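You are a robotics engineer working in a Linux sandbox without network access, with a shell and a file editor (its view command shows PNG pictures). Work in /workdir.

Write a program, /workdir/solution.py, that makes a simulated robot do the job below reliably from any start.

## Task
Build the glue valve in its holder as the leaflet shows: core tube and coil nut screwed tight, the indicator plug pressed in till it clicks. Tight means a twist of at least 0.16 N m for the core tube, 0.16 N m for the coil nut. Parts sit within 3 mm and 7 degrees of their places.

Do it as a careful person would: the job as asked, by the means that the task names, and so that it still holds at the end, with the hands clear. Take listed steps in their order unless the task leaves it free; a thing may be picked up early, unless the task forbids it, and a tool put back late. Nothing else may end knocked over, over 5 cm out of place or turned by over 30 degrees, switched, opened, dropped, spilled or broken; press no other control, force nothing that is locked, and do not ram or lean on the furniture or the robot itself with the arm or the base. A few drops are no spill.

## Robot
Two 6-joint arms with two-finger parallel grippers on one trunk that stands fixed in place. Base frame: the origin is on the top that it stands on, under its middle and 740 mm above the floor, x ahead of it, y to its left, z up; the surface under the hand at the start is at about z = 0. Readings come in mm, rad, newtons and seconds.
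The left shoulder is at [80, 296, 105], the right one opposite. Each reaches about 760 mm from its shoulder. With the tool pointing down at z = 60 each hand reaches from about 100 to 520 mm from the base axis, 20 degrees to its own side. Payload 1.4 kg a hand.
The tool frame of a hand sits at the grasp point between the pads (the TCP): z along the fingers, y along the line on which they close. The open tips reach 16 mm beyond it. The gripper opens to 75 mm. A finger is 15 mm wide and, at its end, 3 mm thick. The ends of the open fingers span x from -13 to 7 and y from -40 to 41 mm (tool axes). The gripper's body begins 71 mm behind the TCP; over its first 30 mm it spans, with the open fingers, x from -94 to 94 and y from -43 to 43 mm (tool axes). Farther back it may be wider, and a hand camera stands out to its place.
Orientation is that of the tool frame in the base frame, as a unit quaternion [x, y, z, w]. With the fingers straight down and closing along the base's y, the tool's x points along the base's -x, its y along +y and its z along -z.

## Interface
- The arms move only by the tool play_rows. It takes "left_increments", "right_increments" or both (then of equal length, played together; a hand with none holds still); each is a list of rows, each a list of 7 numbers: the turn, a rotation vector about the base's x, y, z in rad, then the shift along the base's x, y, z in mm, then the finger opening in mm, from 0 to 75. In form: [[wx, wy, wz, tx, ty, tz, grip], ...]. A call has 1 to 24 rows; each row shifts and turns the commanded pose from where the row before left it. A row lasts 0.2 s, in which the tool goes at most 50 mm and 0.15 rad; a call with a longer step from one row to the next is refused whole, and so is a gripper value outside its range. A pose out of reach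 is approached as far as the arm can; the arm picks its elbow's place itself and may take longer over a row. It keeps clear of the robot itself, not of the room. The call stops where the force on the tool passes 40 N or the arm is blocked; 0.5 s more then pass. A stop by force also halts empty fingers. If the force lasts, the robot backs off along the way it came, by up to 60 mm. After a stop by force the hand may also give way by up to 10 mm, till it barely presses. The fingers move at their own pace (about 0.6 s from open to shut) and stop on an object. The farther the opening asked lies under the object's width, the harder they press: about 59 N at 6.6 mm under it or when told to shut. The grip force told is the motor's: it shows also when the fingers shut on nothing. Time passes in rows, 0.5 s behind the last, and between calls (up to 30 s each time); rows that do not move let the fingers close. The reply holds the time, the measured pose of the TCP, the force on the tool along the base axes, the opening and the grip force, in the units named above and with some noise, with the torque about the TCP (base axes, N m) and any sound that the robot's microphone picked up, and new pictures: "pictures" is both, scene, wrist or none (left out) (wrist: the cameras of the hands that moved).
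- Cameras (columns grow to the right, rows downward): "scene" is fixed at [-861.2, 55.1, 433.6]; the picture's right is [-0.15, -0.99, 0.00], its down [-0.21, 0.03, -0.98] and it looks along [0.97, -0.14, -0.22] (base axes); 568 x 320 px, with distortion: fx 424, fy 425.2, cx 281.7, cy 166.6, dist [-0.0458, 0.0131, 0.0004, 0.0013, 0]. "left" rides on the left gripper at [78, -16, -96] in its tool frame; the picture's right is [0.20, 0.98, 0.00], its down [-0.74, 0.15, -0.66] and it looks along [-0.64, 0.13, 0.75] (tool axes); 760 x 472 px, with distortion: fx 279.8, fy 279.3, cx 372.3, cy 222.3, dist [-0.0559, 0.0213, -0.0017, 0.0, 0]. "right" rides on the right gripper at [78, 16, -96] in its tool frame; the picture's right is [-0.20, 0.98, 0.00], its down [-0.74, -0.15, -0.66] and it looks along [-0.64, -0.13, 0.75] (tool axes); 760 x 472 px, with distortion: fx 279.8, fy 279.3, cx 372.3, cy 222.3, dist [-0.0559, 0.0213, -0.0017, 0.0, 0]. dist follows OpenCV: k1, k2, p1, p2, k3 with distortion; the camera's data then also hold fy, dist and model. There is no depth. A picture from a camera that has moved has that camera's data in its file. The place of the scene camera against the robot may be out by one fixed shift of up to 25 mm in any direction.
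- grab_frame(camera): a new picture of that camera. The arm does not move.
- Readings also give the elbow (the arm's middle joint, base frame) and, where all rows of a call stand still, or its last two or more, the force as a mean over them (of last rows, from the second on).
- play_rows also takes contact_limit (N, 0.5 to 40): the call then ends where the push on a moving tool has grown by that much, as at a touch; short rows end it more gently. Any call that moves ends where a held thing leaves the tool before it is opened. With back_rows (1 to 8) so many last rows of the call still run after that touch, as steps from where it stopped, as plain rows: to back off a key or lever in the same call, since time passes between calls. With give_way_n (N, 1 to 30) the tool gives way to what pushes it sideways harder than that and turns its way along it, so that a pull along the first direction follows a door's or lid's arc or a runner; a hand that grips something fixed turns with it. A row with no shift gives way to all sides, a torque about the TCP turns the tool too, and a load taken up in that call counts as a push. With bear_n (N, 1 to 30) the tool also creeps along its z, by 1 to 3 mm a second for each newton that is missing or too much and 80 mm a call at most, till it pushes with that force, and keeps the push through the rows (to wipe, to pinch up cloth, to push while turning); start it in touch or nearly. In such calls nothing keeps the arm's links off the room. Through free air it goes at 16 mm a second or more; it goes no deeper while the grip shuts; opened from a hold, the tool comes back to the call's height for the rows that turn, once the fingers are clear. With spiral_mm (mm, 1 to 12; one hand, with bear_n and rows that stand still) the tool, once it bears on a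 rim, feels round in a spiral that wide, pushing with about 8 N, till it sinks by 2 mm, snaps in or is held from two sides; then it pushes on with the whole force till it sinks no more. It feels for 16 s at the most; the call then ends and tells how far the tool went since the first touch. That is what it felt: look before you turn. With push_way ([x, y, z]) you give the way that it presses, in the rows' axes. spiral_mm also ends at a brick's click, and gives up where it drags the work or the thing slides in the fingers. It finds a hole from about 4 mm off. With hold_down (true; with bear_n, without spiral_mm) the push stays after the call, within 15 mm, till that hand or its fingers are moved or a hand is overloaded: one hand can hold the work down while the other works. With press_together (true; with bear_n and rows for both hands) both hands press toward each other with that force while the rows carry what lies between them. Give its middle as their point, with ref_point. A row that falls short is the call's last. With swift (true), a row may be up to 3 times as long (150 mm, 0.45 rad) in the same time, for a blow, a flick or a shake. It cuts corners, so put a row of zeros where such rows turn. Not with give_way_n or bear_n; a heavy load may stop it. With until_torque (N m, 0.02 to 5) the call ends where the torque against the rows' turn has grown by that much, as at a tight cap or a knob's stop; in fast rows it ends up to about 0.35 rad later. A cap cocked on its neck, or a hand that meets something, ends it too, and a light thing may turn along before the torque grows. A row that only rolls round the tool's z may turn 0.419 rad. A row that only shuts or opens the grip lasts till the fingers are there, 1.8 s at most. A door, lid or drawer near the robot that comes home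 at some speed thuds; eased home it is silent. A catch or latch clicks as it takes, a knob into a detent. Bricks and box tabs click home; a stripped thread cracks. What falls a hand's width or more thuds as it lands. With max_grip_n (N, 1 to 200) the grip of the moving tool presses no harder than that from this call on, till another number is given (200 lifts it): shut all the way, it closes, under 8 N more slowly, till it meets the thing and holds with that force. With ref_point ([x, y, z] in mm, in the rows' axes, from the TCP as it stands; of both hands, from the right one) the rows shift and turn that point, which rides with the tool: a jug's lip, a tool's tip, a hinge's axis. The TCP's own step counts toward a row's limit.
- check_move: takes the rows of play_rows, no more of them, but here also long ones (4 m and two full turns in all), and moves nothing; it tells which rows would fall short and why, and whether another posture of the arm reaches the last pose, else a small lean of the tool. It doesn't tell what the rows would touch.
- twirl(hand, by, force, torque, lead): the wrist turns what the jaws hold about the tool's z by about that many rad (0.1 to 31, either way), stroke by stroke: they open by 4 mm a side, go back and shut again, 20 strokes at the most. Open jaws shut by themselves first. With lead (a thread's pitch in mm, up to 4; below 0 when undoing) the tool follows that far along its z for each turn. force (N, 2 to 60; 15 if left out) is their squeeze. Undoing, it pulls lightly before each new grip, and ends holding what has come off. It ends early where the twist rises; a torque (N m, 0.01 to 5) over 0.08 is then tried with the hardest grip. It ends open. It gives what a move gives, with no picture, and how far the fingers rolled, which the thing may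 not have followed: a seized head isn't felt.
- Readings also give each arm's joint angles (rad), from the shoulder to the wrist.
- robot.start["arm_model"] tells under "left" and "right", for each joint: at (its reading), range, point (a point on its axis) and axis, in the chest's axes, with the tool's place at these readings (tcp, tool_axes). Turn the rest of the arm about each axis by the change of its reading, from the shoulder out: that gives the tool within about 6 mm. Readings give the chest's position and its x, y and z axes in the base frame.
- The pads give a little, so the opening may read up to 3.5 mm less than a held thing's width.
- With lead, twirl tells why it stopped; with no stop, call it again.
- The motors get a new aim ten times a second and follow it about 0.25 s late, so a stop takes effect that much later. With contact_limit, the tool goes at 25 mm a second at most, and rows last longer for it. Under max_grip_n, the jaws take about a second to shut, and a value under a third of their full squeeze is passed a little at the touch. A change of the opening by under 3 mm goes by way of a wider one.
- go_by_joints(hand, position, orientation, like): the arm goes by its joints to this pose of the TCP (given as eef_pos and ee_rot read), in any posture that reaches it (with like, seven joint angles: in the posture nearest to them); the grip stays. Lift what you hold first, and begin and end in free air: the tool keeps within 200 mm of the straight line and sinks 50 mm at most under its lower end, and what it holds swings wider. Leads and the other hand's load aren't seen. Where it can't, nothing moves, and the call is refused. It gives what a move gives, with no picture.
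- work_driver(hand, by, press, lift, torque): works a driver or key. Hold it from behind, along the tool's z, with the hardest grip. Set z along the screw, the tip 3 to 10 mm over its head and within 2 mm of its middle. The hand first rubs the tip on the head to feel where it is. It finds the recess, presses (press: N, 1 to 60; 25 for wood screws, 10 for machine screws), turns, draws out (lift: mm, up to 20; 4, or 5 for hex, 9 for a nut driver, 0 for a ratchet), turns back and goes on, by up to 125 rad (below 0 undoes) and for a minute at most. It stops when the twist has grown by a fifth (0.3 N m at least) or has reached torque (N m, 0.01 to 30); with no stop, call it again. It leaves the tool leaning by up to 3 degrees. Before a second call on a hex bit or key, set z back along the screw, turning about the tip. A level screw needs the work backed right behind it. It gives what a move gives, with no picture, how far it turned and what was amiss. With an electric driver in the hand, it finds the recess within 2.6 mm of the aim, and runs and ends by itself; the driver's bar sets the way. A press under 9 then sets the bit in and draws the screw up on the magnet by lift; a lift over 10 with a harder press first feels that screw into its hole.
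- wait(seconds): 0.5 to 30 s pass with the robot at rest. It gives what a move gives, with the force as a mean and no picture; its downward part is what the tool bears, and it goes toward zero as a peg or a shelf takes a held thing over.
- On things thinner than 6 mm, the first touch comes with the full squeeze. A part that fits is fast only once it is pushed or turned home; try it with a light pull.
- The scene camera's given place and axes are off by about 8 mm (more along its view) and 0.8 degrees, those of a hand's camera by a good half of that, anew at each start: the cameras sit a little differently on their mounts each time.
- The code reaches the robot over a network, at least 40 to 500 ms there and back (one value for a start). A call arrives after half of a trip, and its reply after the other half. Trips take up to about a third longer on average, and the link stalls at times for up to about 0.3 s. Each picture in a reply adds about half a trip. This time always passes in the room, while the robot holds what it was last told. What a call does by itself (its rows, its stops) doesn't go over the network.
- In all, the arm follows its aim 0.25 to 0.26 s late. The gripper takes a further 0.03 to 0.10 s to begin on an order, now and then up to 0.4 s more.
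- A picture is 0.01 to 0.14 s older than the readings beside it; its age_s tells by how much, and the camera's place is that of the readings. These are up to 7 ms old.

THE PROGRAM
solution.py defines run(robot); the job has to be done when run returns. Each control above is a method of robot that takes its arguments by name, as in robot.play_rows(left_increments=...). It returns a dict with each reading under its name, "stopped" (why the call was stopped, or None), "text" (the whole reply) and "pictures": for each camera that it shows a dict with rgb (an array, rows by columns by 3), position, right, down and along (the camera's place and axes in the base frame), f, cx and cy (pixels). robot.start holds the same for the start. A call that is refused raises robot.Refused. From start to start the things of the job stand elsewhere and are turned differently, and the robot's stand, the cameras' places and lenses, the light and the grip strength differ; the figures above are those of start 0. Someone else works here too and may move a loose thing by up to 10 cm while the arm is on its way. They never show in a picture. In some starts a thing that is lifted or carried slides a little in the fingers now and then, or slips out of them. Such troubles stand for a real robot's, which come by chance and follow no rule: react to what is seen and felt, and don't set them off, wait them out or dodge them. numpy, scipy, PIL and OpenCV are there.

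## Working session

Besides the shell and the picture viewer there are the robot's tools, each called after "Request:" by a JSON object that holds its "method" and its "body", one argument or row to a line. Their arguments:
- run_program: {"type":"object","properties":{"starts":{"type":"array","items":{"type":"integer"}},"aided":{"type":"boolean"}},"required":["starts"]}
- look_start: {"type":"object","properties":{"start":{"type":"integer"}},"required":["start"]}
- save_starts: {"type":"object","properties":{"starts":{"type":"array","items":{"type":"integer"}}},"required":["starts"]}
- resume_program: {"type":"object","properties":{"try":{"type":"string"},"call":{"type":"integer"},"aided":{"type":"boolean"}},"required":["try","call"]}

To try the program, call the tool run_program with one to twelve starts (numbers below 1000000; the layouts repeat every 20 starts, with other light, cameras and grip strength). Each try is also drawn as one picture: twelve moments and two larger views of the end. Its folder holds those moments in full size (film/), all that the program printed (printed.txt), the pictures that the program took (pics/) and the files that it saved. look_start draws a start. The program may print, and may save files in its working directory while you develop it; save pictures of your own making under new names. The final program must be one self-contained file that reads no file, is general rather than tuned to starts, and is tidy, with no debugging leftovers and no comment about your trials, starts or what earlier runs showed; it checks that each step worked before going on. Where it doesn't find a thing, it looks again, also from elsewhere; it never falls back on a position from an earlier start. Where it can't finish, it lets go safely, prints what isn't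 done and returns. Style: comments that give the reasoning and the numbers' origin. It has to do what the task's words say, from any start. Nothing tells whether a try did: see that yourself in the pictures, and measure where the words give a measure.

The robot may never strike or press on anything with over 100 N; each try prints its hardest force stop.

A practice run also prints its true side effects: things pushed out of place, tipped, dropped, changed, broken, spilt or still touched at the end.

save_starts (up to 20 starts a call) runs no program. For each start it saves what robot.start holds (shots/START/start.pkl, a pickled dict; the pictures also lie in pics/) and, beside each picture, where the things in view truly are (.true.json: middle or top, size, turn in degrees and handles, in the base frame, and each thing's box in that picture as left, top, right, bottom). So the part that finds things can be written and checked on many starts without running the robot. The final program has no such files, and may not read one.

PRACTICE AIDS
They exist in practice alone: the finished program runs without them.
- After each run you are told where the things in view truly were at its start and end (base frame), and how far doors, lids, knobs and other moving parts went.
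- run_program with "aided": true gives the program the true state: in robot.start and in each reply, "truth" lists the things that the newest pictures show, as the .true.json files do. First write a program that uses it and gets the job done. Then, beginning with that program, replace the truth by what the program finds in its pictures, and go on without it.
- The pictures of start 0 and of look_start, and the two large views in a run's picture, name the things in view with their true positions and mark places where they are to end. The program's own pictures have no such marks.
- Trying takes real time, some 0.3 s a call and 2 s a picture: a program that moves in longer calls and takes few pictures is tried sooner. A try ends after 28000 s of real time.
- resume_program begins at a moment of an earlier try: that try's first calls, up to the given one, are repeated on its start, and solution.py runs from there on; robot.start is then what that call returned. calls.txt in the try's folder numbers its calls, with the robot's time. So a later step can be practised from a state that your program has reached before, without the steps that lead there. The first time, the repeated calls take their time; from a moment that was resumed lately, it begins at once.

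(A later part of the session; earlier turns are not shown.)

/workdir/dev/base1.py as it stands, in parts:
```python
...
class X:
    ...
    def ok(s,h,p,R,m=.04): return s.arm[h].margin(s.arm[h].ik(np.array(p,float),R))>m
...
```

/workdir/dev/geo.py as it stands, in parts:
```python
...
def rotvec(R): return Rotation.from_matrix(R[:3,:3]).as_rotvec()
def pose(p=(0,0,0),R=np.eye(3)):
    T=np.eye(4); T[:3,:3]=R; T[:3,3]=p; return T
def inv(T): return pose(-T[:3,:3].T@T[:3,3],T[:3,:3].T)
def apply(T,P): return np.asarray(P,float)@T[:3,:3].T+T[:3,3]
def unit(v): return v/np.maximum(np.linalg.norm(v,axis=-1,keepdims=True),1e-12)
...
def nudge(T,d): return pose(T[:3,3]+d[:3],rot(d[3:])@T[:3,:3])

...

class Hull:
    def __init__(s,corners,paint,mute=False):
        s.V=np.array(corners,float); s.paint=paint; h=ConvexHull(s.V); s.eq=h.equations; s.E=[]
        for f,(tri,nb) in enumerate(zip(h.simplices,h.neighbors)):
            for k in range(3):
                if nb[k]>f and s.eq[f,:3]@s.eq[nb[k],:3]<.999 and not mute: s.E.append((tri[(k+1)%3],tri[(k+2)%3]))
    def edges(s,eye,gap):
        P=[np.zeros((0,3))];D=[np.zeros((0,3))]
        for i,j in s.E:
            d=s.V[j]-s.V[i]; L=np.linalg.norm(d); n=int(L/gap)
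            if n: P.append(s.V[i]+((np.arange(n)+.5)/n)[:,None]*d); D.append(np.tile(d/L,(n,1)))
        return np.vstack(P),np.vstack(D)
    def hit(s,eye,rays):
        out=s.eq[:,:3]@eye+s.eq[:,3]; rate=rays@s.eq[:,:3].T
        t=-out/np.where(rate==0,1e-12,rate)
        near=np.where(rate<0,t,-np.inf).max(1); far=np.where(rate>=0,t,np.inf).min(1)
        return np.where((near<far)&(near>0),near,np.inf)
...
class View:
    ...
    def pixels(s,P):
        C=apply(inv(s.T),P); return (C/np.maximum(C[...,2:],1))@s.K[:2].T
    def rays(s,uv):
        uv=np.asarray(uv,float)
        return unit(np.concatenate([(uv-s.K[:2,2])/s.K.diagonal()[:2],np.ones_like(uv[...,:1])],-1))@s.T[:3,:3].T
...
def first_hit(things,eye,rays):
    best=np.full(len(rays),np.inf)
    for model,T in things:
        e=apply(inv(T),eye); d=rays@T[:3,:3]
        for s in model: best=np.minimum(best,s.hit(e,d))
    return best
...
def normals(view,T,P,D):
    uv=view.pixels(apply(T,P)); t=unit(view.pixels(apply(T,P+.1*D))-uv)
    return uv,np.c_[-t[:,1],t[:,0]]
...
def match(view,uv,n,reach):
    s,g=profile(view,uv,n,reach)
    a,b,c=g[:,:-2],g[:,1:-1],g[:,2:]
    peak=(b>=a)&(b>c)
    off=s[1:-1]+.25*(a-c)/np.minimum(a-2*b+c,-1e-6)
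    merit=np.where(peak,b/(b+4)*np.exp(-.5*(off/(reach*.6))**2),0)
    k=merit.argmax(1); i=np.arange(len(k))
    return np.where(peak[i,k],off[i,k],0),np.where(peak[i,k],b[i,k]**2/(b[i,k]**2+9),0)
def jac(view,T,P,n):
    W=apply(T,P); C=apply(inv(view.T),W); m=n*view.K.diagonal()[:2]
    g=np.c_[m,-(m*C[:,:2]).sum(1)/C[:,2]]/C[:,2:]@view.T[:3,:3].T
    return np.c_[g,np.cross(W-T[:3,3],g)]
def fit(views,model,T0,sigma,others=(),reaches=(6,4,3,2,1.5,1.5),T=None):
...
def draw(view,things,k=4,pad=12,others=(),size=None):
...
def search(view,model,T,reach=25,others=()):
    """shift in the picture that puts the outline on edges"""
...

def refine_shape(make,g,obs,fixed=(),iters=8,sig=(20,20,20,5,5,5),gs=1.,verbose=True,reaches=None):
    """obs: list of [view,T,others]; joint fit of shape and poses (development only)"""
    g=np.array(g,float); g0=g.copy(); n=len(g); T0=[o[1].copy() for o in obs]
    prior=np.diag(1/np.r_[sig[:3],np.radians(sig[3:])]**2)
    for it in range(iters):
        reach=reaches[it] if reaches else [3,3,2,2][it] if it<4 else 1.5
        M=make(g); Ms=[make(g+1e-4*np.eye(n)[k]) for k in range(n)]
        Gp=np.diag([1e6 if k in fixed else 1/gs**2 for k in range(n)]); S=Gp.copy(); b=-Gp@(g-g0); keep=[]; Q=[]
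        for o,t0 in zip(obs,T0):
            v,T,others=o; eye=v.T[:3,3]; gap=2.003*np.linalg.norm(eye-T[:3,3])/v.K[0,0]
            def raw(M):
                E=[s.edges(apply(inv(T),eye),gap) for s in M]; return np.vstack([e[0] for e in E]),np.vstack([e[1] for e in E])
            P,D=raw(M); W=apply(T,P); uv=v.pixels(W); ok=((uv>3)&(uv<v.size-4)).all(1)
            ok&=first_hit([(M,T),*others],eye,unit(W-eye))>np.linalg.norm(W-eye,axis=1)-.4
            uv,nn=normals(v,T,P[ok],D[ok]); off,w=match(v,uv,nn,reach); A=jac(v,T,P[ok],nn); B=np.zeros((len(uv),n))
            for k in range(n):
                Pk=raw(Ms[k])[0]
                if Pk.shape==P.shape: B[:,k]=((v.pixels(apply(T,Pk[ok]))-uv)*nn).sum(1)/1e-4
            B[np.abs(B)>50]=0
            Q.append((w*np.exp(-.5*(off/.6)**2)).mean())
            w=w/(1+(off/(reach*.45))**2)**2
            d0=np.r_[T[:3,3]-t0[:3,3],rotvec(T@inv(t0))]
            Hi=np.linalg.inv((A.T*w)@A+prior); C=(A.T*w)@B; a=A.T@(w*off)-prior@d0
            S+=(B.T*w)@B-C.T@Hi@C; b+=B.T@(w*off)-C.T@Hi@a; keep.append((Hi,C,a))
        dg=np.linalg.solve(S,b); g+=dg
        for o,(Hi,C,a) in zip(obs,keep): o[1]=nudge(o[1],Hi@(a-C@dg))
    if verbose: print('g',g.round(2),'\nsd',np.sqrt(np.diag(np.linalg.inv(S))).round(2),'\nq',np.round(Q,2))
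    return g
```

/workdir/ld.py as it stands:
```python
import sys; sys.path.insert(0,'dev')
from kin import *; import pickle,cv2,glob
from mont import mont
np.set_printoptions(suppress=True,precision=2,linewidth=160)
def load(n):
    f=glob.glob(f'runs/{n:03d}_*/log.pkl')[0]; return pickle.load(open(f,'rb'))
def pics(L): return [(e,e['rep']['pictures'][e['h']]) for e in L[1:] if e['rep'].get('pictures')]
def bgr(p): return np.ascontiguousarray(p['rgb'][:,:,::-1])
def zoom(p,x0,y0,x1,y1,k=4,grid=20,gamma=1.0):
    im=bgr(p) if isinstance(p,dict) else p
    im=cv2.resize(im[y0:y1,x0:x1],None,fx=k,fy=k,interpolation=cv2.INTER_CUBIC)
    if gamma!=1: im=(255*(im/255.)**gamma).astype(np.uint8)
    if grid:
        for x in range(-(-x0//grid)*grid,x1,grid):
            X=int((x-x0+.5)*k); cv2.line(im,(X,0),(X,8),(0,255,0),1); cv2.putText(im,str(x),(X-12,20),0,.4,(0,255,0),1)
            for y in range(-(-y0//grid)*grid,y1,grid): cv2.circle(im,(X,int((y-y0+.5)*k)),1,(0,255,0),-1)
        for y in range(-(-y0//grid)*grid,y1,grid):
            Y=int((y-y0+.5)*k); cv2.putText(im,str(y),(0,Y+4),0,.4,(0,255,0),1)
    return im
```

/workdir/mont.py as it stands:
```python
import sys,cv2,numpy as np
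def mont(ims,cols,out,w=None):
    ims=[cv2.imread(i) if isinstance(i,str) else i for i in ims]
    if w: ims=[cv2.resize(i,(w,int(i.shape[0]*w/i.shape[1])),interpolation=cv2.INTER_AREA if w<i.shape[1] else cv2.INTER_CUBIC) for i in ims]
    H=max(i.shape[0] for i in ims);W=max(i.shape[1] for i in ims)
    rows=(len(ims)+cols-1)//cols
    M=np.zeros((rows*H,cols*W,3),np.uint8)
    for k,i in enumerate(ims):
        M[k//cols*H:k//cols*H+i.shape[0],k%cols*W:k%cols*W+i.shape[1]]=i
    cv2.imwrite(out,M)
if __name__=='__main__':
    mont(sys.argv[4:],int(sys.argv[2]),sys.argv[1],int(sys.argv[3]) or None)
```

View /workdir/v/a.png

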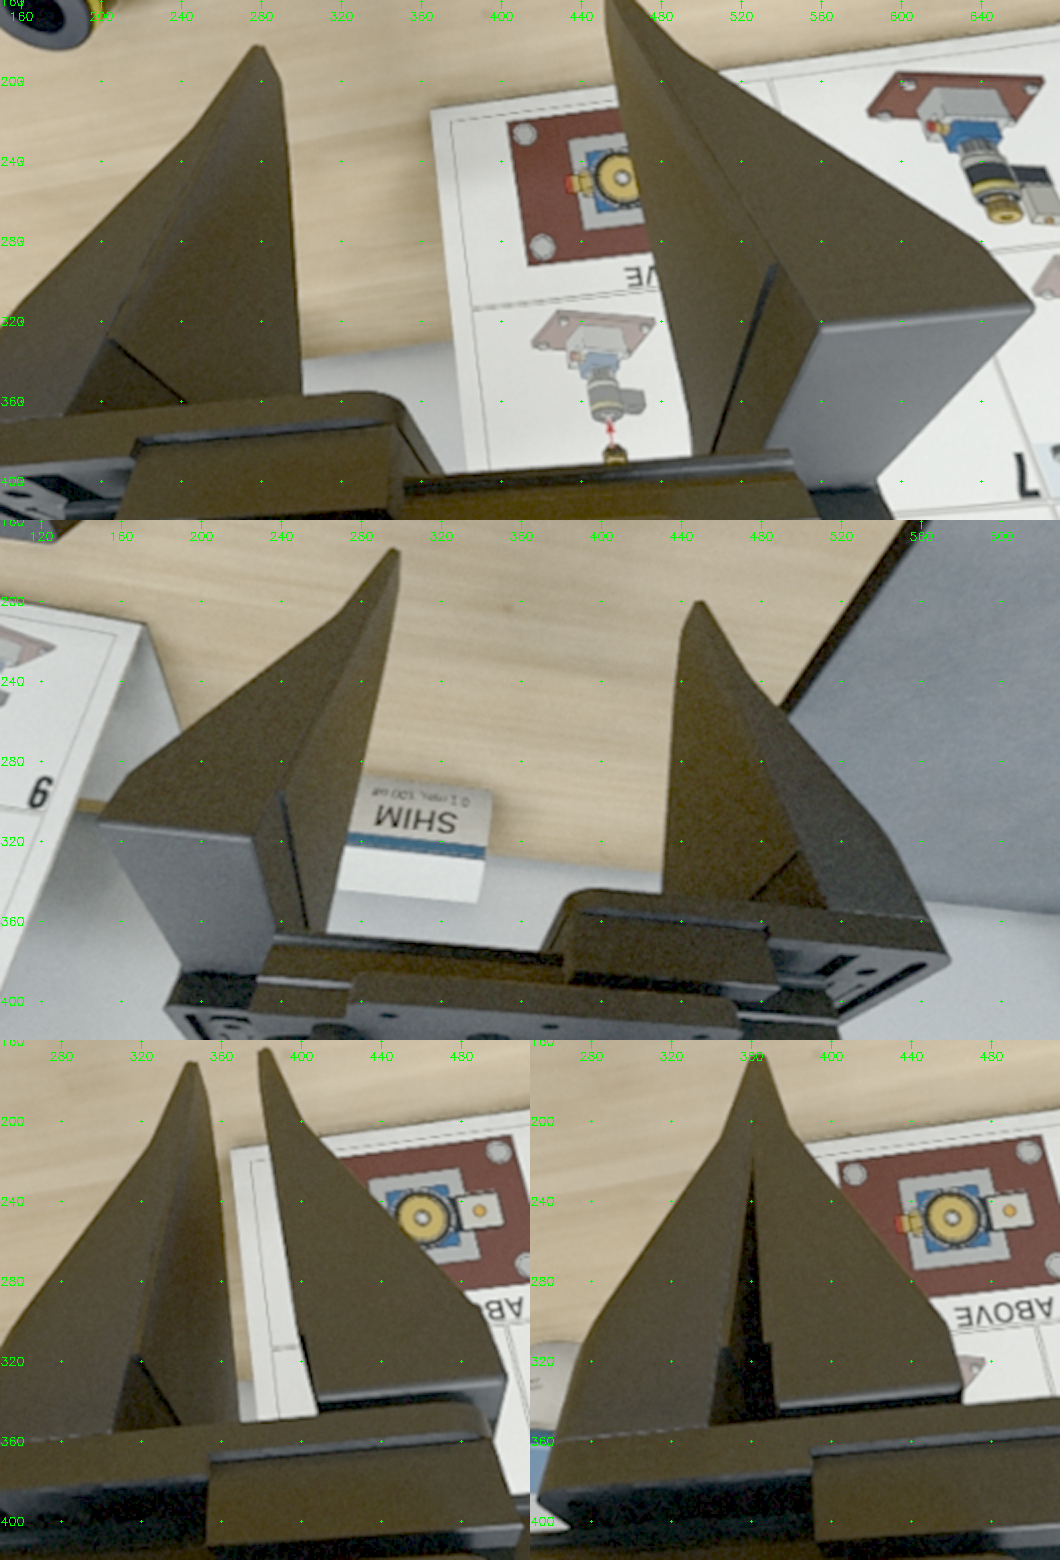

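```bash
cd /workdir && cat > t5.py <<'E'
from ld import *; from geo import *
P=[(e,p) for e,p in pics(load(5)) if e['tag']=='fingers']
def toolview(rep,h):
    v=View(rep['pictures'][h]); T=pose(rep[h+'_eef_pos'],Rotation.from_quat(rep[h+'_ee_rot']).as_matrix()); v.T=inv(T)@v.T; return v
v=toolview(P[5][0]['rep'],'right'); print(v.T)
def tri(s,obs):
    A=np.zeros((3,3));b=np.zeros(3)
    for o,uv in obs:
        d=v.rays(uv); c=v.T[:3,3]-[0,s*o/2,0]; M=np.eye(3)-np.outer(d,d); A+=M; b+=M@c
    return np.linalg.solve(A,b)
for n,s,a,b in [('tipL1',-1,(277,183),(343,170)),('tipL2',-1,(282,182.5),(348,170)),('kneeL',-1,(247,222),(326,210)),('infarL',-1,(289.5,200),(354,190)),('tipR',1,(452,152),(379,165)),('kneeR',1,(494,187),(400,200)),('upR',1,(640,282),(489,292)),('up2R',1,(666,313),(502,328)),('inR',1,(560,324),(407,336)),('groove',1,(537,292),(400,307)),('grooveL',-1,(205,329),(316,317))]:
    print(n,tri(s,[(74.8,a),(13,b)]))
for uv in[(289.5,200),(295,280),(300,355)]:
    d=v.rays(uv); print('far inner',v.T[:3,3]+d*((-37.4+.8-v.T[1,3])/d[1]))
for uv in[(453,175),(475,290),(496,385)]:
    d=v.rays(uv); print('far inner',v.T[:3,3]+d*((37.4+.8-v.T[1,3])/d[1]))
ims=[zoom(View(P[i][1]).rgb[:,:,::-1].copy(),*b,k=5,gamma=.5,grid=20) for i,b in [(0,(280,140,480,260)),(6,(280,160,480,280))]]
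mont(ims,1,'v/a.png')
E
python3 t5.py
```

```text
[[ -0.2   -0.74  -0.64  79.35]
 [  0.98  -0.15  -0.14  16.46]
 [  0.    -0.66   0.76 -94.89]
 [  0.     0.     0.     1.  ]]
tipL1 [20.5  -2.5  11.93]
tipL2 [19.88 -0.47 12.47]
kneeL [ 21.52  -6.29 -15.8 ]
infarL [11.02  0.05 10.19]
tipR [19.64  0.28 12.35]
kneeR [ 21.36   7.47 -17.83]
upR [ 20.33  25.07 -57.4 ]
up2R [ 19.15  25.43 -64.88]
inR [ 20.41   5.36 -65.45]
groove [ 20.11   4.33 -57.72]
grooveL [ 19.82  -3.87 -57.6 ]
far inner [ 12.18 -36.6    8.88]
far inner [-10.29 -36.6  -19.71]
far inner [-29.04 -36.6  -43.82]
far inner [ 7.17 38.2  13.91]
far inner [-24.5   38.2  -25.66]
far inner [-41.48  38.2  -56.  ]
```

View /workdir/v/a.png

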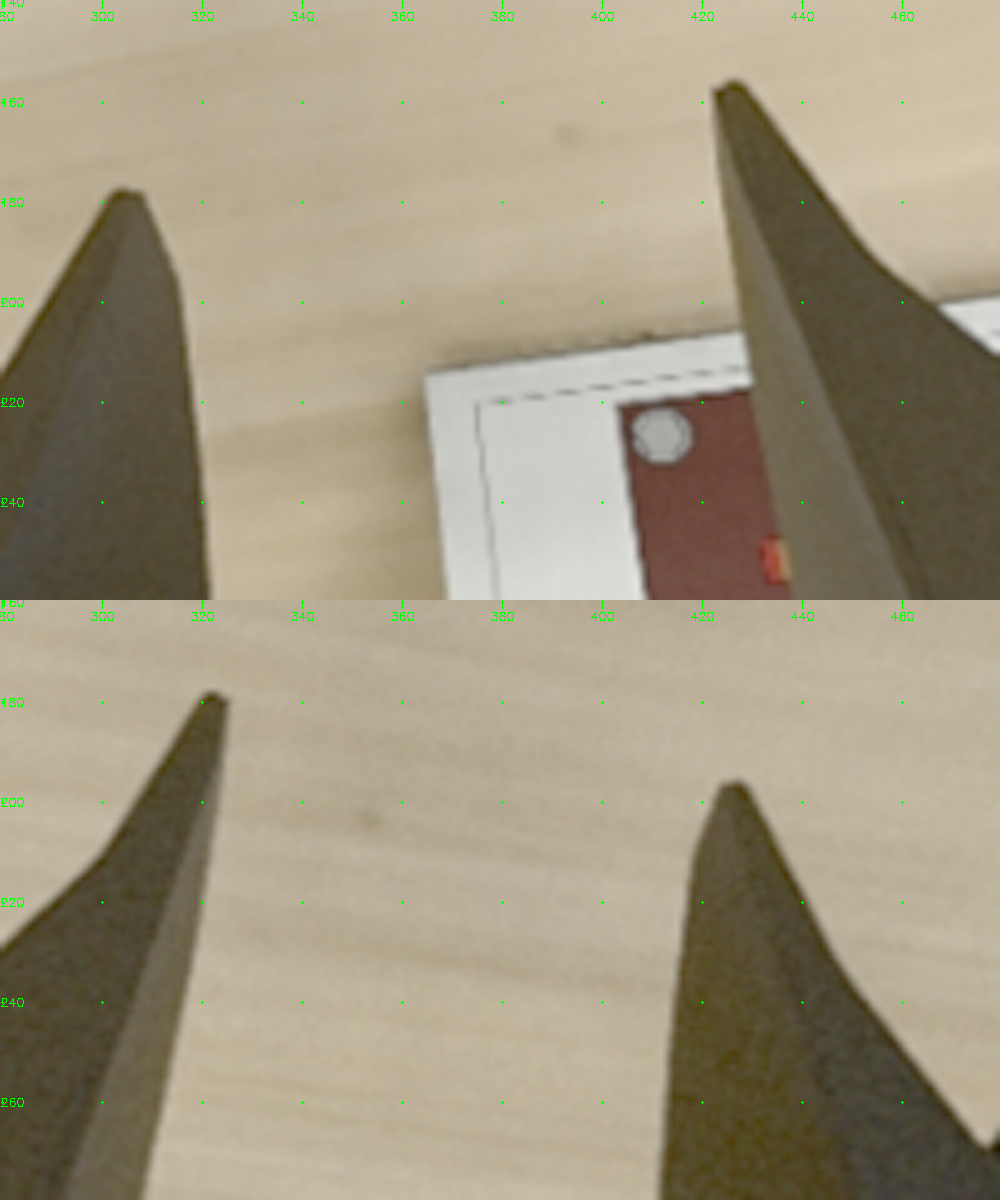

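```bash
cd /workdir && python3 - <<'E'
import re
s=open('dev/geo.py').read()
s=s.replace("""        M=make(g); Ms=[make(g+1e-4*np.eye(n)[k]) for k in range(n)]
""","""        cache={}
""").replace("""            v,T,others=o; eye""","""            v,T,others=o[:3]; arg=tuple(o[3:])
            if arg not in cache: cache[arg]=make(g,*arg),[make(g+1e-4*np.eye(n)[k],*arg) for k in range(n)]
            M,Ms=cache[arg]; eye""")
s+='''
class Wire:
    """edges that hide nothing"""
    paint=None
    def __init__(s,line): s.V=np.array(line,float); s.E=[(i,i+1) for i in range(len(s.V)-1)]
    edges=Hull.edges
    def hit(s,eye,rays): return np.full(len(rays),np.inf)
def toolview(rep,h):
    v=View(rep['pictures'][h]); T=pose(rep[h+'_eef_pos'],Rotation.from_quat(rep[h+'_ee_rot']).as_matrix()); v.T=inv(T)@v.T; return v
'''
open('dev/geo.py','w').write(s)
E
cat > t6.py <<'E'
from ld import *; from geo import *
def fingers(g,o):
    t0,xt,zt,xk,yk,zk,xu,yu,xf,yf,xm,ym,yi=g; M=[]
    for s in(1,-1):
        f=lambda L:[(x,s*(y+o/2),z) for x,y,z in L]
        M+=[Wire(f([(xu,yu,-52),(xk,yk,zk),(7,t0,16),(7,0,16),(xt,yi,zt),(xm,ym,-12),(xf,yf,-35)]))]
    return M
if __name__=='__main__':
    g=np.array([2.2,-1.5,14,7,7,-13,7,24.5,-39,1,-20,0,0.])
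    obs=[]
    L=[(e['rep'],e['h']) for e,p in pics(load(5)) if e['tag']=='fingers' and e['rep'][e['h']+'_opening']>5]
    for s in range(20):
        d=pickle.load(open(f'shots/{s}/start.pkl','rb')); L+=[(d,'left'),(d,'right')]
    for rep,h in L:
        v=toolview(rep,h); o=round(rep[h+'_opening']); M=fingers(g,o)
        T,sc=max((search(v,M,pose([0,0,dz]),36) for dz in(-8,0,8)),key=lambda x:x[1])
        T,q,H=fit([v],M,T,[20,20,20,.5,.5,.5],reaches=(8,6,4,3,2,2)); obs.append([v,T,[],o])
    g=refine_shape(fingers,g,obs,sig=(20,20,20,.5,.5,.5),iters=12,gs=1.5)
    D=np.array([np.r_[o[1][:3,3],np.degrees(rotvec(o[1]))] for o in obs])
    print(D[:10]); print(D[10::2].mean(0),D[10::2].std(0),'\n',D[11::2].mean(0),D[11::2].std(0))
    C=np.array([(inv(o[1])@o[0].T)[:3,3] for o in obs[10:]]); G=np.array([o[0].T[:3,3] for o in obs[10:]])
    print('true cam',C[::2].mean(0),C[::2].std(0),C[1::2].mean(0),C[1::2].std(0),'given',G[::2].mean(0),G[::2].std(0), np.abs(C-G).max(0))
    mont([draw(o[0],[(fingers(g,o[3]),o[1])],size=700) for o in (obs[0],obs[7],obs[14],obs[17])],2,'v/a.png')
E
time python3 t6.py
```

```text
g [  1.2   -4.64  11.35   7.17   6.81 -13.23   7.39  23.57 -44.75   1.3  -24.53  -0.25  -0.95] 
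sd [0.13 0.17 0.33 0.17 0.1  0.27 0.28 0.3  0.4  0.1  0.29 0.07 0.07] 
q [0.83 0.8  0.63 0.8  0.85 0.87 0.85 0.69 0.85 0.88 0.81 0.88 0.88 0.85 0.8  0.85 0.9  0.79 0.89 0.85 0.88 0.84 0.68 0.83 0.88 0.86 0.83 0.89 0.89 0.8  0.83
 0.87 0.86 0.64 0.88 0.9  0.89 0.88 0.89 0.88 0.87 0.83 0.88 0.86 0.87 0.85 0.88 0.89 0.84 0.89]
[[15.15  0.47 -4.46  0.02  1.5   0.12]
 [16.42  0.84 -7.16  0.1   1.33  0.18]
 [14.96  0.05 -3.9   0.99  1.11  1.06]
 [16.41  0.84 -7.13  0.12  1.32  0.19]
 [14.51  0.03 -2.9  -0.16  1.55 -0.05]
 [-2.61  1.55  3.17  0.14  1.16  0.1 ]
 [-0.84  1.06  0.09  0.09  0.93  0.09]
 [-2.38  1.8   3.23 -0.68  0.91 -0.94]
 [-0.85  1.05  0.13  0.08  0.96  0.06]
 [-3.45  1.86  4.74  0.25  1.17  0.23]]
[-1.23 -0.09  1.99  0.34  1.16  0.36] [4.29 2.75 5.21 0.26 0.34 0.27] 
 [ 0.06 -0.13 -0.21 -0.08  1.09 -0.27] [4.29 3.06 4.41 0.35 0.31 0.23]
true cam [ 81.15 -17.07 -97.12] [3.85 2.77 4.61] [ 79.91  16.77 -94.4 ] [3.87 3.07 4.46] given [ 78.03 -16.05 -96.86] [0.98 0.8  0.96] [12.2   7.39 11.19]
real	0m6.758s
user	0m6.680s
sys	0m0.821s
```

View /workdir/v/a.png

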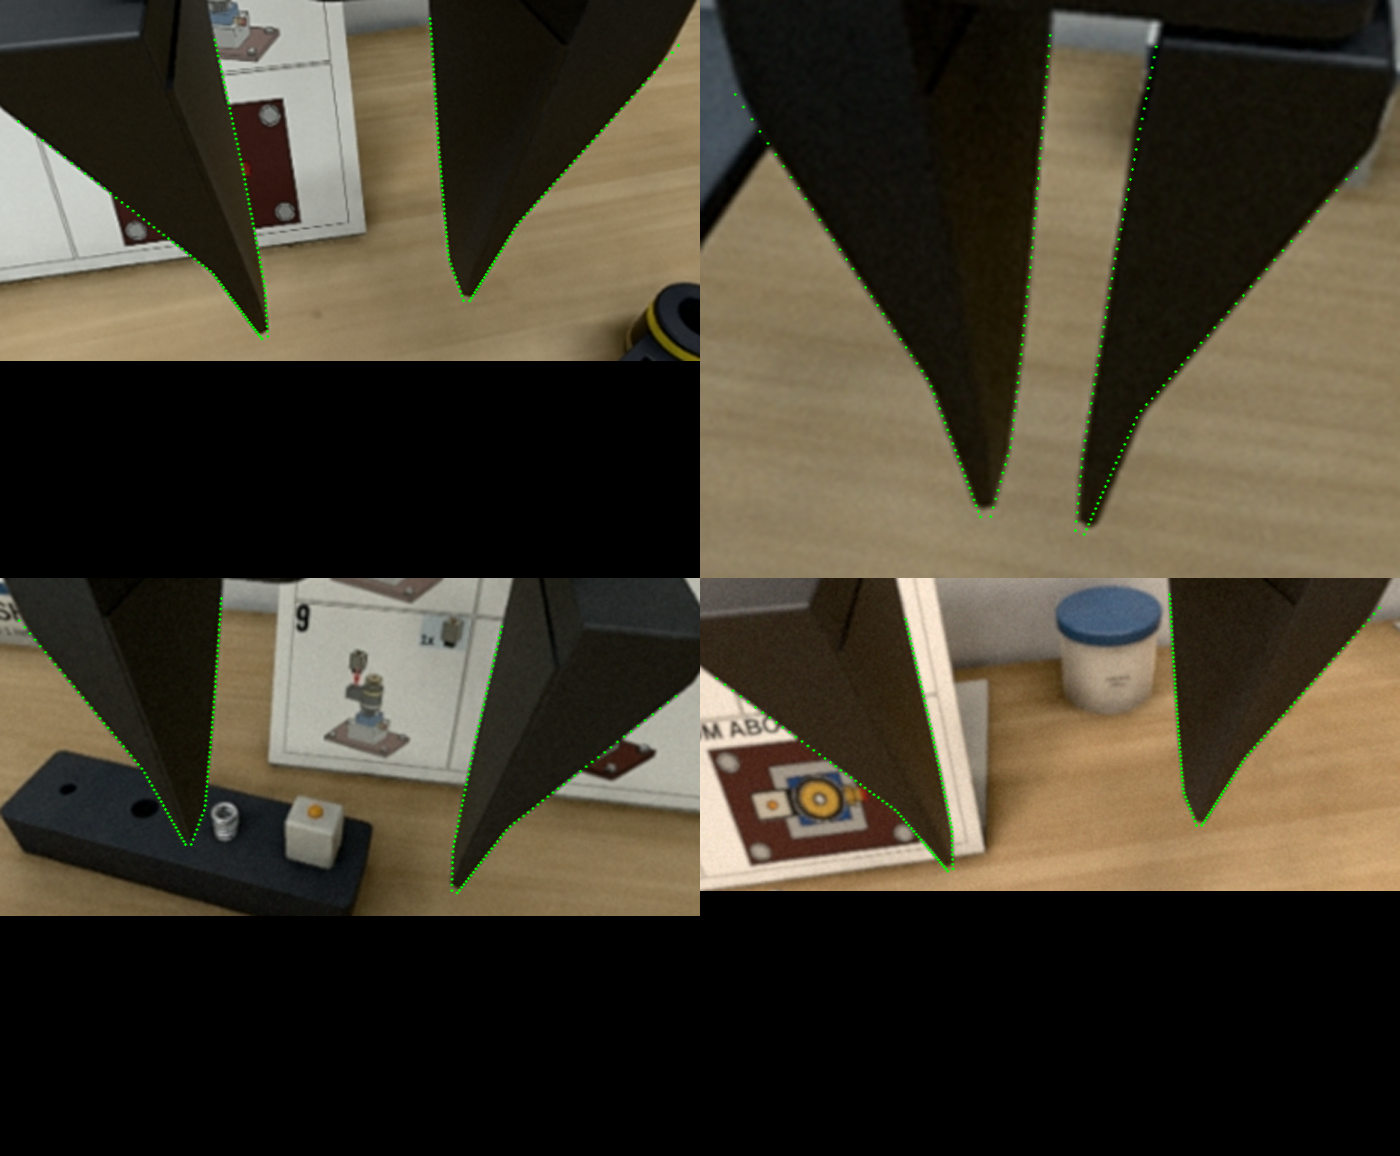

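```bash
cd /workdir && python3 - <<'E'
s=open('dev/geo.py').read()
a=s.index('class Hull:'); b=s.index("    def hit(s,eye,rays):\n        out=s.eq")
s=s[:a]+'''class Hull:
    def __init__(s,corners,paint,mute=False,rim=False):
        s.V=np.array(corners,float); s.paint=paint; h=ConvexHull(s.V); s.eq=h.equations; s.E=[]; s.rim=rim
        for f,(tri,nb) in enumerate(zip(h.simplices,h.neighbors)):
            for k in range(3):
                if nb[k]>f and s.eq[f,:3]@s.eq[nb[k],:3]<.9999 and not mute: s.E.append((*sorted((tri[(k+1)%3],tri[(k+2)%3])),f,nb[k]))
        s.E.sort()
    def edges(s,eye,gap):
        P=[np.zeros((0,3))];D=[np.zeros((0,3))]; front=s.eq@np.r_[eye,1]>0
        for i,j,f,g in s.E:
            if not (front[f]!=front[g] or (front[f] and not s.rim)): continue
            d=s.V[j]-s.V[i]; L=np.linalg.norm(d); n=int(L/gap+.5)
            if n: P.append(s.V[i]+((np.arange(n)+.5)/n)[:,None]*d); D.append(np.tile(d/L,(n,1)))
        return np.vstack(P),np.vstack(D)
'''+s[b:]
a=s.index('def refine_shape'); b=s.index('def toolview')
s=s[:a]+'''def refine_shape(make,g,obs,fixed=(),iters=8,sig=(20,20,20,5,5,5),gs=1.,verbose=True,reaches=None):
    """obs: list of [[(view,others,args)..],T]; joint fit of shape and poses (development only)"""
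    g=np.array(g,float); g0=g.copy(); n=len(g); T0=[o[2] if len(o)>2 else o[1].copy() for o in obs]
    prior=np.diag(1/np.r_[sig[:3],np.radians(sig[3:])]**2)
    for it in range(iters):
        reach=reaches[it] if reaches else [3,3,2,2][it] if it<4 else 1.5
        cache={}
        Gp=np.diag([1e6 if k in fixed else 1/gs**2 for k in range(n)]); S=Gp.copy(); b=-Gp@(g-g0); keep=[]; Q=[]
        for o,t0 in zip(obs,T0):
            T=o[1]; rows=[]
            for v,others,arg in o[0]:
                if arg not in cache: cache[arg]=make(g,*arg),[make(g+1e-4*np.eye(n)[k],*arg) for k in range(n)]
                M,Ms=cache[arg]; eye=v.T[:3,3]; gap=2.003*np.linalg.norm(eye-T[:3,3])/v.K[0,0]
                def raw(M):
                    E=[s.edges(apply(inv(T),eye),gap) for s in M]; return np.vstack([e[0] for e in E]),np.vstack([e[1] for e in E])
                P,D=raw(M); W=apply(T,P); uv=v.pixels(W); ok=((uv>3)&(uv<v.size-4)).all(1)
                ok&=first_hit([(M,T),*others],eye,unit(W-eye))>np.linalg.norm(W-eye,axis=1)-.4
                if ok.sum()<4: continue
                uv,nn=normals(v,T,P[ok],D[ok]); off,w=match(v,uv,nn,reach); A=jac(v,T,P[ok],nn); B=np.zeros((len(uv),n))
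                for k in range(n):
                    Pk=raw(Ms[k])[0]
                    if Pk.shape==P.shape: B[:,k]=((v.pixels(apply(T,Pk[ok]))-uv)*nn).sum(1)/1e-4
                B[np.abs(B)>50]=0
                Q.append((w*np.exp(-.5*(off/.6)**2)).mean())
                rows.append((A,B,off,w/(1+(off/(reach*.45))**2)**2))
            A,B,off,w=[np.concatenate(x) for x in zip(*rows)]
            d0=np.r_[T[:3,3]-t0[:3,3],rotvec(T@inv(t0))]
            Hi=np.linalg.inv((A.T*w)@A+prior); C=(A.T*w)@B; a=A.T@(w*off)-prior@d0
            S+=(B.T*w)@B-C.T@Hi@C; b+=B.T@(w*off)-C.T@Hi@a; keep.append((Hi,C,a))
        dg=np.linalg.solve(S,b); g+=dg
        for o,(Hi,C,a) in zip(obs,keep): o[1]=nudge(o[1],Hi@(a-C@dg))
    if verbose: print('g',g.round(2),'\\nsd',np.sqrt(np.diag(np.linalg.inv(S))).round(2),'\\nq',np.round(Q,2))
    return g
'''+s[b:]
open('dev/geo.py','w').write(s)
E
cat > t6.py <<'E'
from ld import *; from geo import *
def fingers(g,o):
    t0,xt,zt,xk,yk,zk,xu,yu,xf,yf,xm,ym,yi,ynk,ynu,yt,t1=g; M=[]
    for s in(1,-1):
        f=lambda L:[(x,s*(y+o/2),z) for x,y,z in L]
        knee=[(xk,yk,zk),(xk,ynk,zk),(xm,ym,zk),(xm,ym+3,zk)]
        M+=[Hull(f([(7,t0,16),(7,yt,16),(xt,yi,zt),(xt,t1,zt)]+knee),'dark',rim=True),Hull(f(knee+[(xu,yu,-52),(xu,ynu,-52),(xf,yf,-52),(xf,yf+8,-52)]),'dark',rim=True)]
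    return M
if __name__=='__main__':
    g=np.array([2.4,-1.5,14,7,7,-13,7,24.5,-50,1,-21,0,0.,.8,4,0,2.4])
    obs=[]
    P=[e for e,p in pics(load(5)) if e['tag']=='fingers']
    L=[[(e['rep'],e['h']) for e in P if e['h']==h and e['rep'][h+'_opening']>5][::-1] for h in('right','left')]
    for s in range(20):
        d=pickle.load(open(f'shots/{s}/start.pkl','rb')); L+=[[(d,'left')],[(d,'right')]]
    for grp in L:
        V=[(toolview(rep,h),[],(round(rep[h+'_opening']),)) for rep,h in grp]; v=V[0][0]; M=fingers(g,*V[0][2])
        T,sc=max((search(v,M,pose([0,0,dz]),36) for dz in(-8,0,8)),key=lambda x:x[1])
        T,q,H=fit([v],M,np.eye(4),[20,20,20,.1,.1,.1],reaches=(8,6,4,3,2,2),T=T); obs.append([V,T,np.eye(4)])
    g=refine_shape(fingers,g,obs,sig=(20,20,20,.1,.1,.1),iters=14,gs=1.5)
    D=np.array([np.r_[o[1][:3,3],np.degrees(rotvec(o[1]))] for o in obs])
    print(D[:6]); print(D[2::2].mean(0),D[2::2].std(0),'\n',D[3::2].mean(0),D[3::2].std(0))
    pickle.dump([o[1] for o in obs],open('v/he.pkl','wb'))
    mont([draw(o[0][k][0],[(fingers(g,*o[0][k][2]),o[1])],size=800)[200:] for o,k in ((obs[0],2),(obs[1],2),(obs[0],0),(obs[1],1))],2,'v/a.png')
E
time python3 t6.py
```

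```text
g [  1.69  -4.37   8.55   5.7    7.44 -12.84   5.35  23.94 -58.39   2.78 -23.31   0.32  -0.23   0.53   3.51   1.1    2.4 ] 
sd [0.1  0.24 0.26 0.15 0.06 0.11 0.14 0.08 0.22 0.05 0.17 0.03 0.05 0.06 0.07 0.07 1.5 ] 
q [0.38 0.37 0.3  0.36 0.37 0.32 0.48 0.43 0.47 0.44 0.28 0.35 0.4  0.39 0.27 0.42 0.21 0.43 0.43 0.38 0.32 0.42 0.41 0.43 0.46 0.4  0.35 0.4  0.39 0.42 0.39
 0.42 0.13 0.36 0.39 0.38 0.46 0.48 0.42 0.46 0.42 0.43 0.38 0.47 0.39 0.47 0.44 0.48 0.43 0.38]
[[13.5  -0.2   2.58  0.1   0.06  0.04]
 [-4.55  1.99  8.23  0.23  0.15  0.09]
 [ 0.71  0.25  2.8   0.09 -0.05 -0.05]
 [-2.39 -2.27  1.22  0.19  0.   -0.11]
 [-4.29  2.33  7.95  0.05 -0.01 -0.04]
 [13.65 -0.27  2.5   0.02  0.08  0.01]]
[-1.67  0.26  4.97  0.01  0.   -0.  ] [3.35 2.84 3.69 0.08 0.03 0.07] 
 [-1.04 -0.36  4.57  0.01  0.01 -0.02] [4.3  3.12 4.14 0.1  0.04 0.07]
real	0m13.610s
user	0m13.468s
sys	0m1.166s
```

View /workdir/v/a.png

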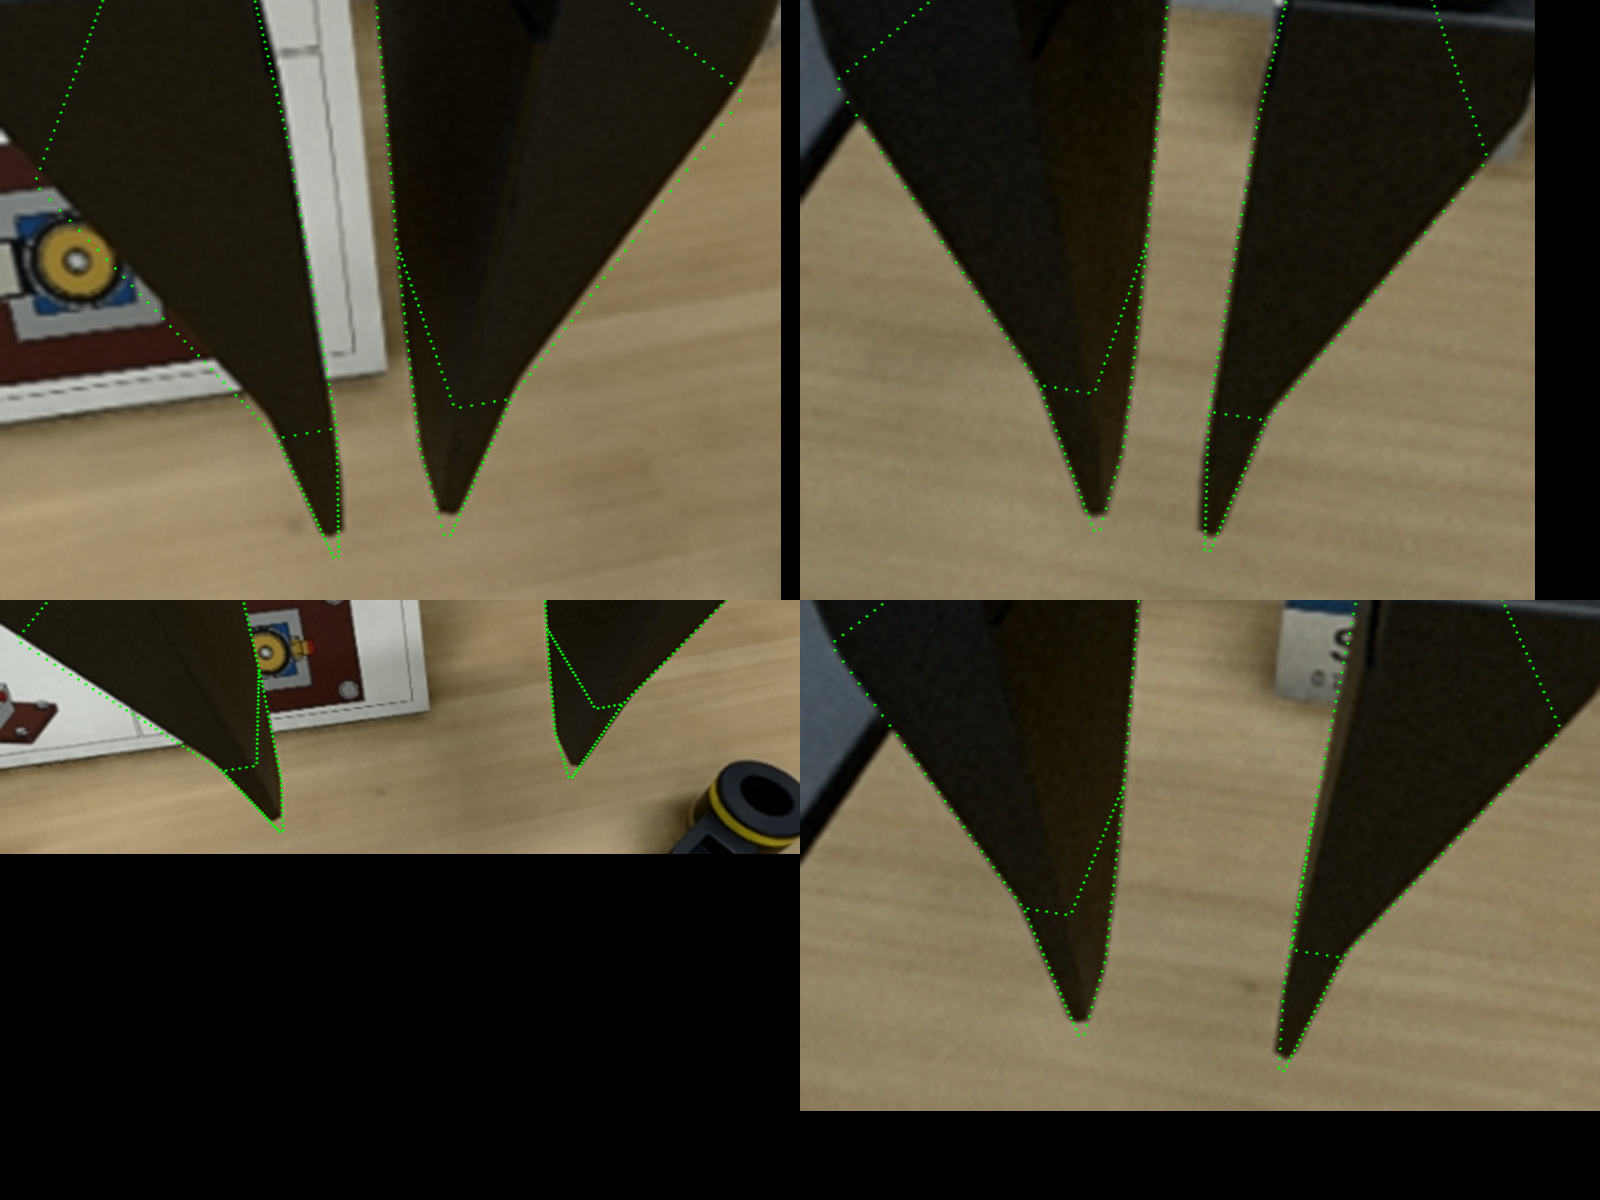

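```bash
cd /workdir && cat > t7.py <<'E'
from ld import *; from geo import *
from scipy.optimize import least_squares
from t6 import fingers
def tip(v,uv):
    x0,y0=int(uv[0])-14,int(uv[1])-10
    L=cv2.resize(v.lab[y0:y0+30,x0:x0+28,0],None,fx=8,fy=8,interpolation=cv2.INTER_CUBIC)
    bg=np.median(L[:24]); fg=np.percentile(L[-40:],10); m=(L<(bg+fg)/2).astype(np.uint8)
    n,lab=cv2.connectedComponents(m); k=np.bincount(lab[-60:,70:150].ravel(),minlength=2)[1:].argmax()+1
    ys,xs=np.nonzero(lab==k); top=ys.min()
    return np.array([(xs[ys<top+20].mean()+.5)/8-.5+x0,(top+.5)/8-.5+y0]),bg-fg
P=[e for e,p in pics(load(5)) if e['tag']=='fingers']
L=[[(e['rep'],e['h']) for e in P if e['h']==h and e['rep'][h+'_opening']>5][::-1] for h in('right','left')]
for s in range(20):
    d=pickle.load(open(f'shots/{s}/start.pkl','rb')); L+=[[(d,'left')],[(d,'right')]]
HE=pickle.load(open('v/he.pkl','rb')); D=[]; obs=[]
for grp,T in zip(L,HE):
    O=[]
    for rep,h in grp:
        v=toolview(rep,h); o=rep[h+'_opening']
        for s in(1,-1):
            uv,c=tip(v,v.pixels(apply(T,[7,s*(o/2+1),12]))); O.append((s,o,uv))
    def res(x): return np.concatenate([v.pixels(np.array([7,s*(o/2+x[3]),16])+x[:3])-uv for s,o,uv in O]+[[(x[3]-1.4)*(100 if len(O)==2 else .01)]])
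    r=least_squares(res,[0,0,0,1.]); 
    if len(O)>2: print(r.x,r.fun)
    elif np.abs(r.fun).max()<1.5: D.append(r.x)
    if np.abs(r.fun).max()<1.5: obs.append([[(toolview(rep,h),[],(round(rep[h+'_opening']),)) for rep,h in grp],pose(r.x[:3])])
D=np.array(D); print(len(D),D.mean(0),D.std(0),np.median(D,0))
g=np.array([2.6,-1.5,14,7,7,-13,7,24.5,-50,1,-21,0,0.,.8,4,0,2.4])
g=refine_shape(fingers,g,obs,sig=(.02,.02,.02,.02,.02,.02),iters=14,gs=2,reaches=[10,10,8,8,6,6,4,4,3,3,2,2,2,2])
pickle.dump([o[1] for o in obs[:2]],open('v/he1.pkl','wb'))
mont([draw(o[0][k][0],[(fingers(g,*o[0][k][2]),o[1])],size=700)[150:] for o,k in ((obs[0],2),(obs[1],2),(obs[0],0),(obs[1],1))],2,'v/a.png')
E
time python3 t7.py
```

```text
[13.81  0.33 -4.69  1.64] [-0.01 -0.36  0.07  0.25 -0.05 -0.16  0.07  0.22 -0.01 -0.01 -0.08  0.02 -0.04 -0.16  0.07  0.22 -0.07 -0.29  0.07  0.32  0.  ]
[-4.67  1.75  3.78  1.59] [-0.03  0.04 -0.04 -0.17 -0.03  0.03  0.01  0.01  0.05  0.09 -0.    0.09  0.02  0.03  0.02  0.01 -0.05  0.04  0.06 -0.15  0.  ]
34 [-1.55 -0.3  -0.24  1.4 ] [4.31 2.97 5.14 0.  ] [-2.23  0.01 -0.31  1.4 ]
g [  2.72  -2.69  13.51   7.35   5.74  -6.94   7.26  23.73 -57.33   1.44 -21.6   -0.4   -1.     0.33   3.73  -0.12   2.4 ] 
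sd [0.03 0.15 0.15 0.06 0.05 0.08 0.04 0.04 0.1  0.03 0.11 0.03 0.04 0.05 0.05 0.04 2.  ] 
q [0.33 0.24 0.27 0.23 0.33 0.41 0.27 0.29 0.26 0.3  0.31 0.24 0.44 0.3  0.37 0.38 0.41 0.41 0.4  0.28 0.37 0.36 0.28 0.26 0.39 0.41 0.13 0.38 0.4  0.24 0.38
 0.29 0.45 0.39 0.44 0.39 0.37 0.33 0.38 0.39 0.44 0.4  0.44 0.32]
real	0m8.585s
user	0m8.939s
sys	0m0.417s
```

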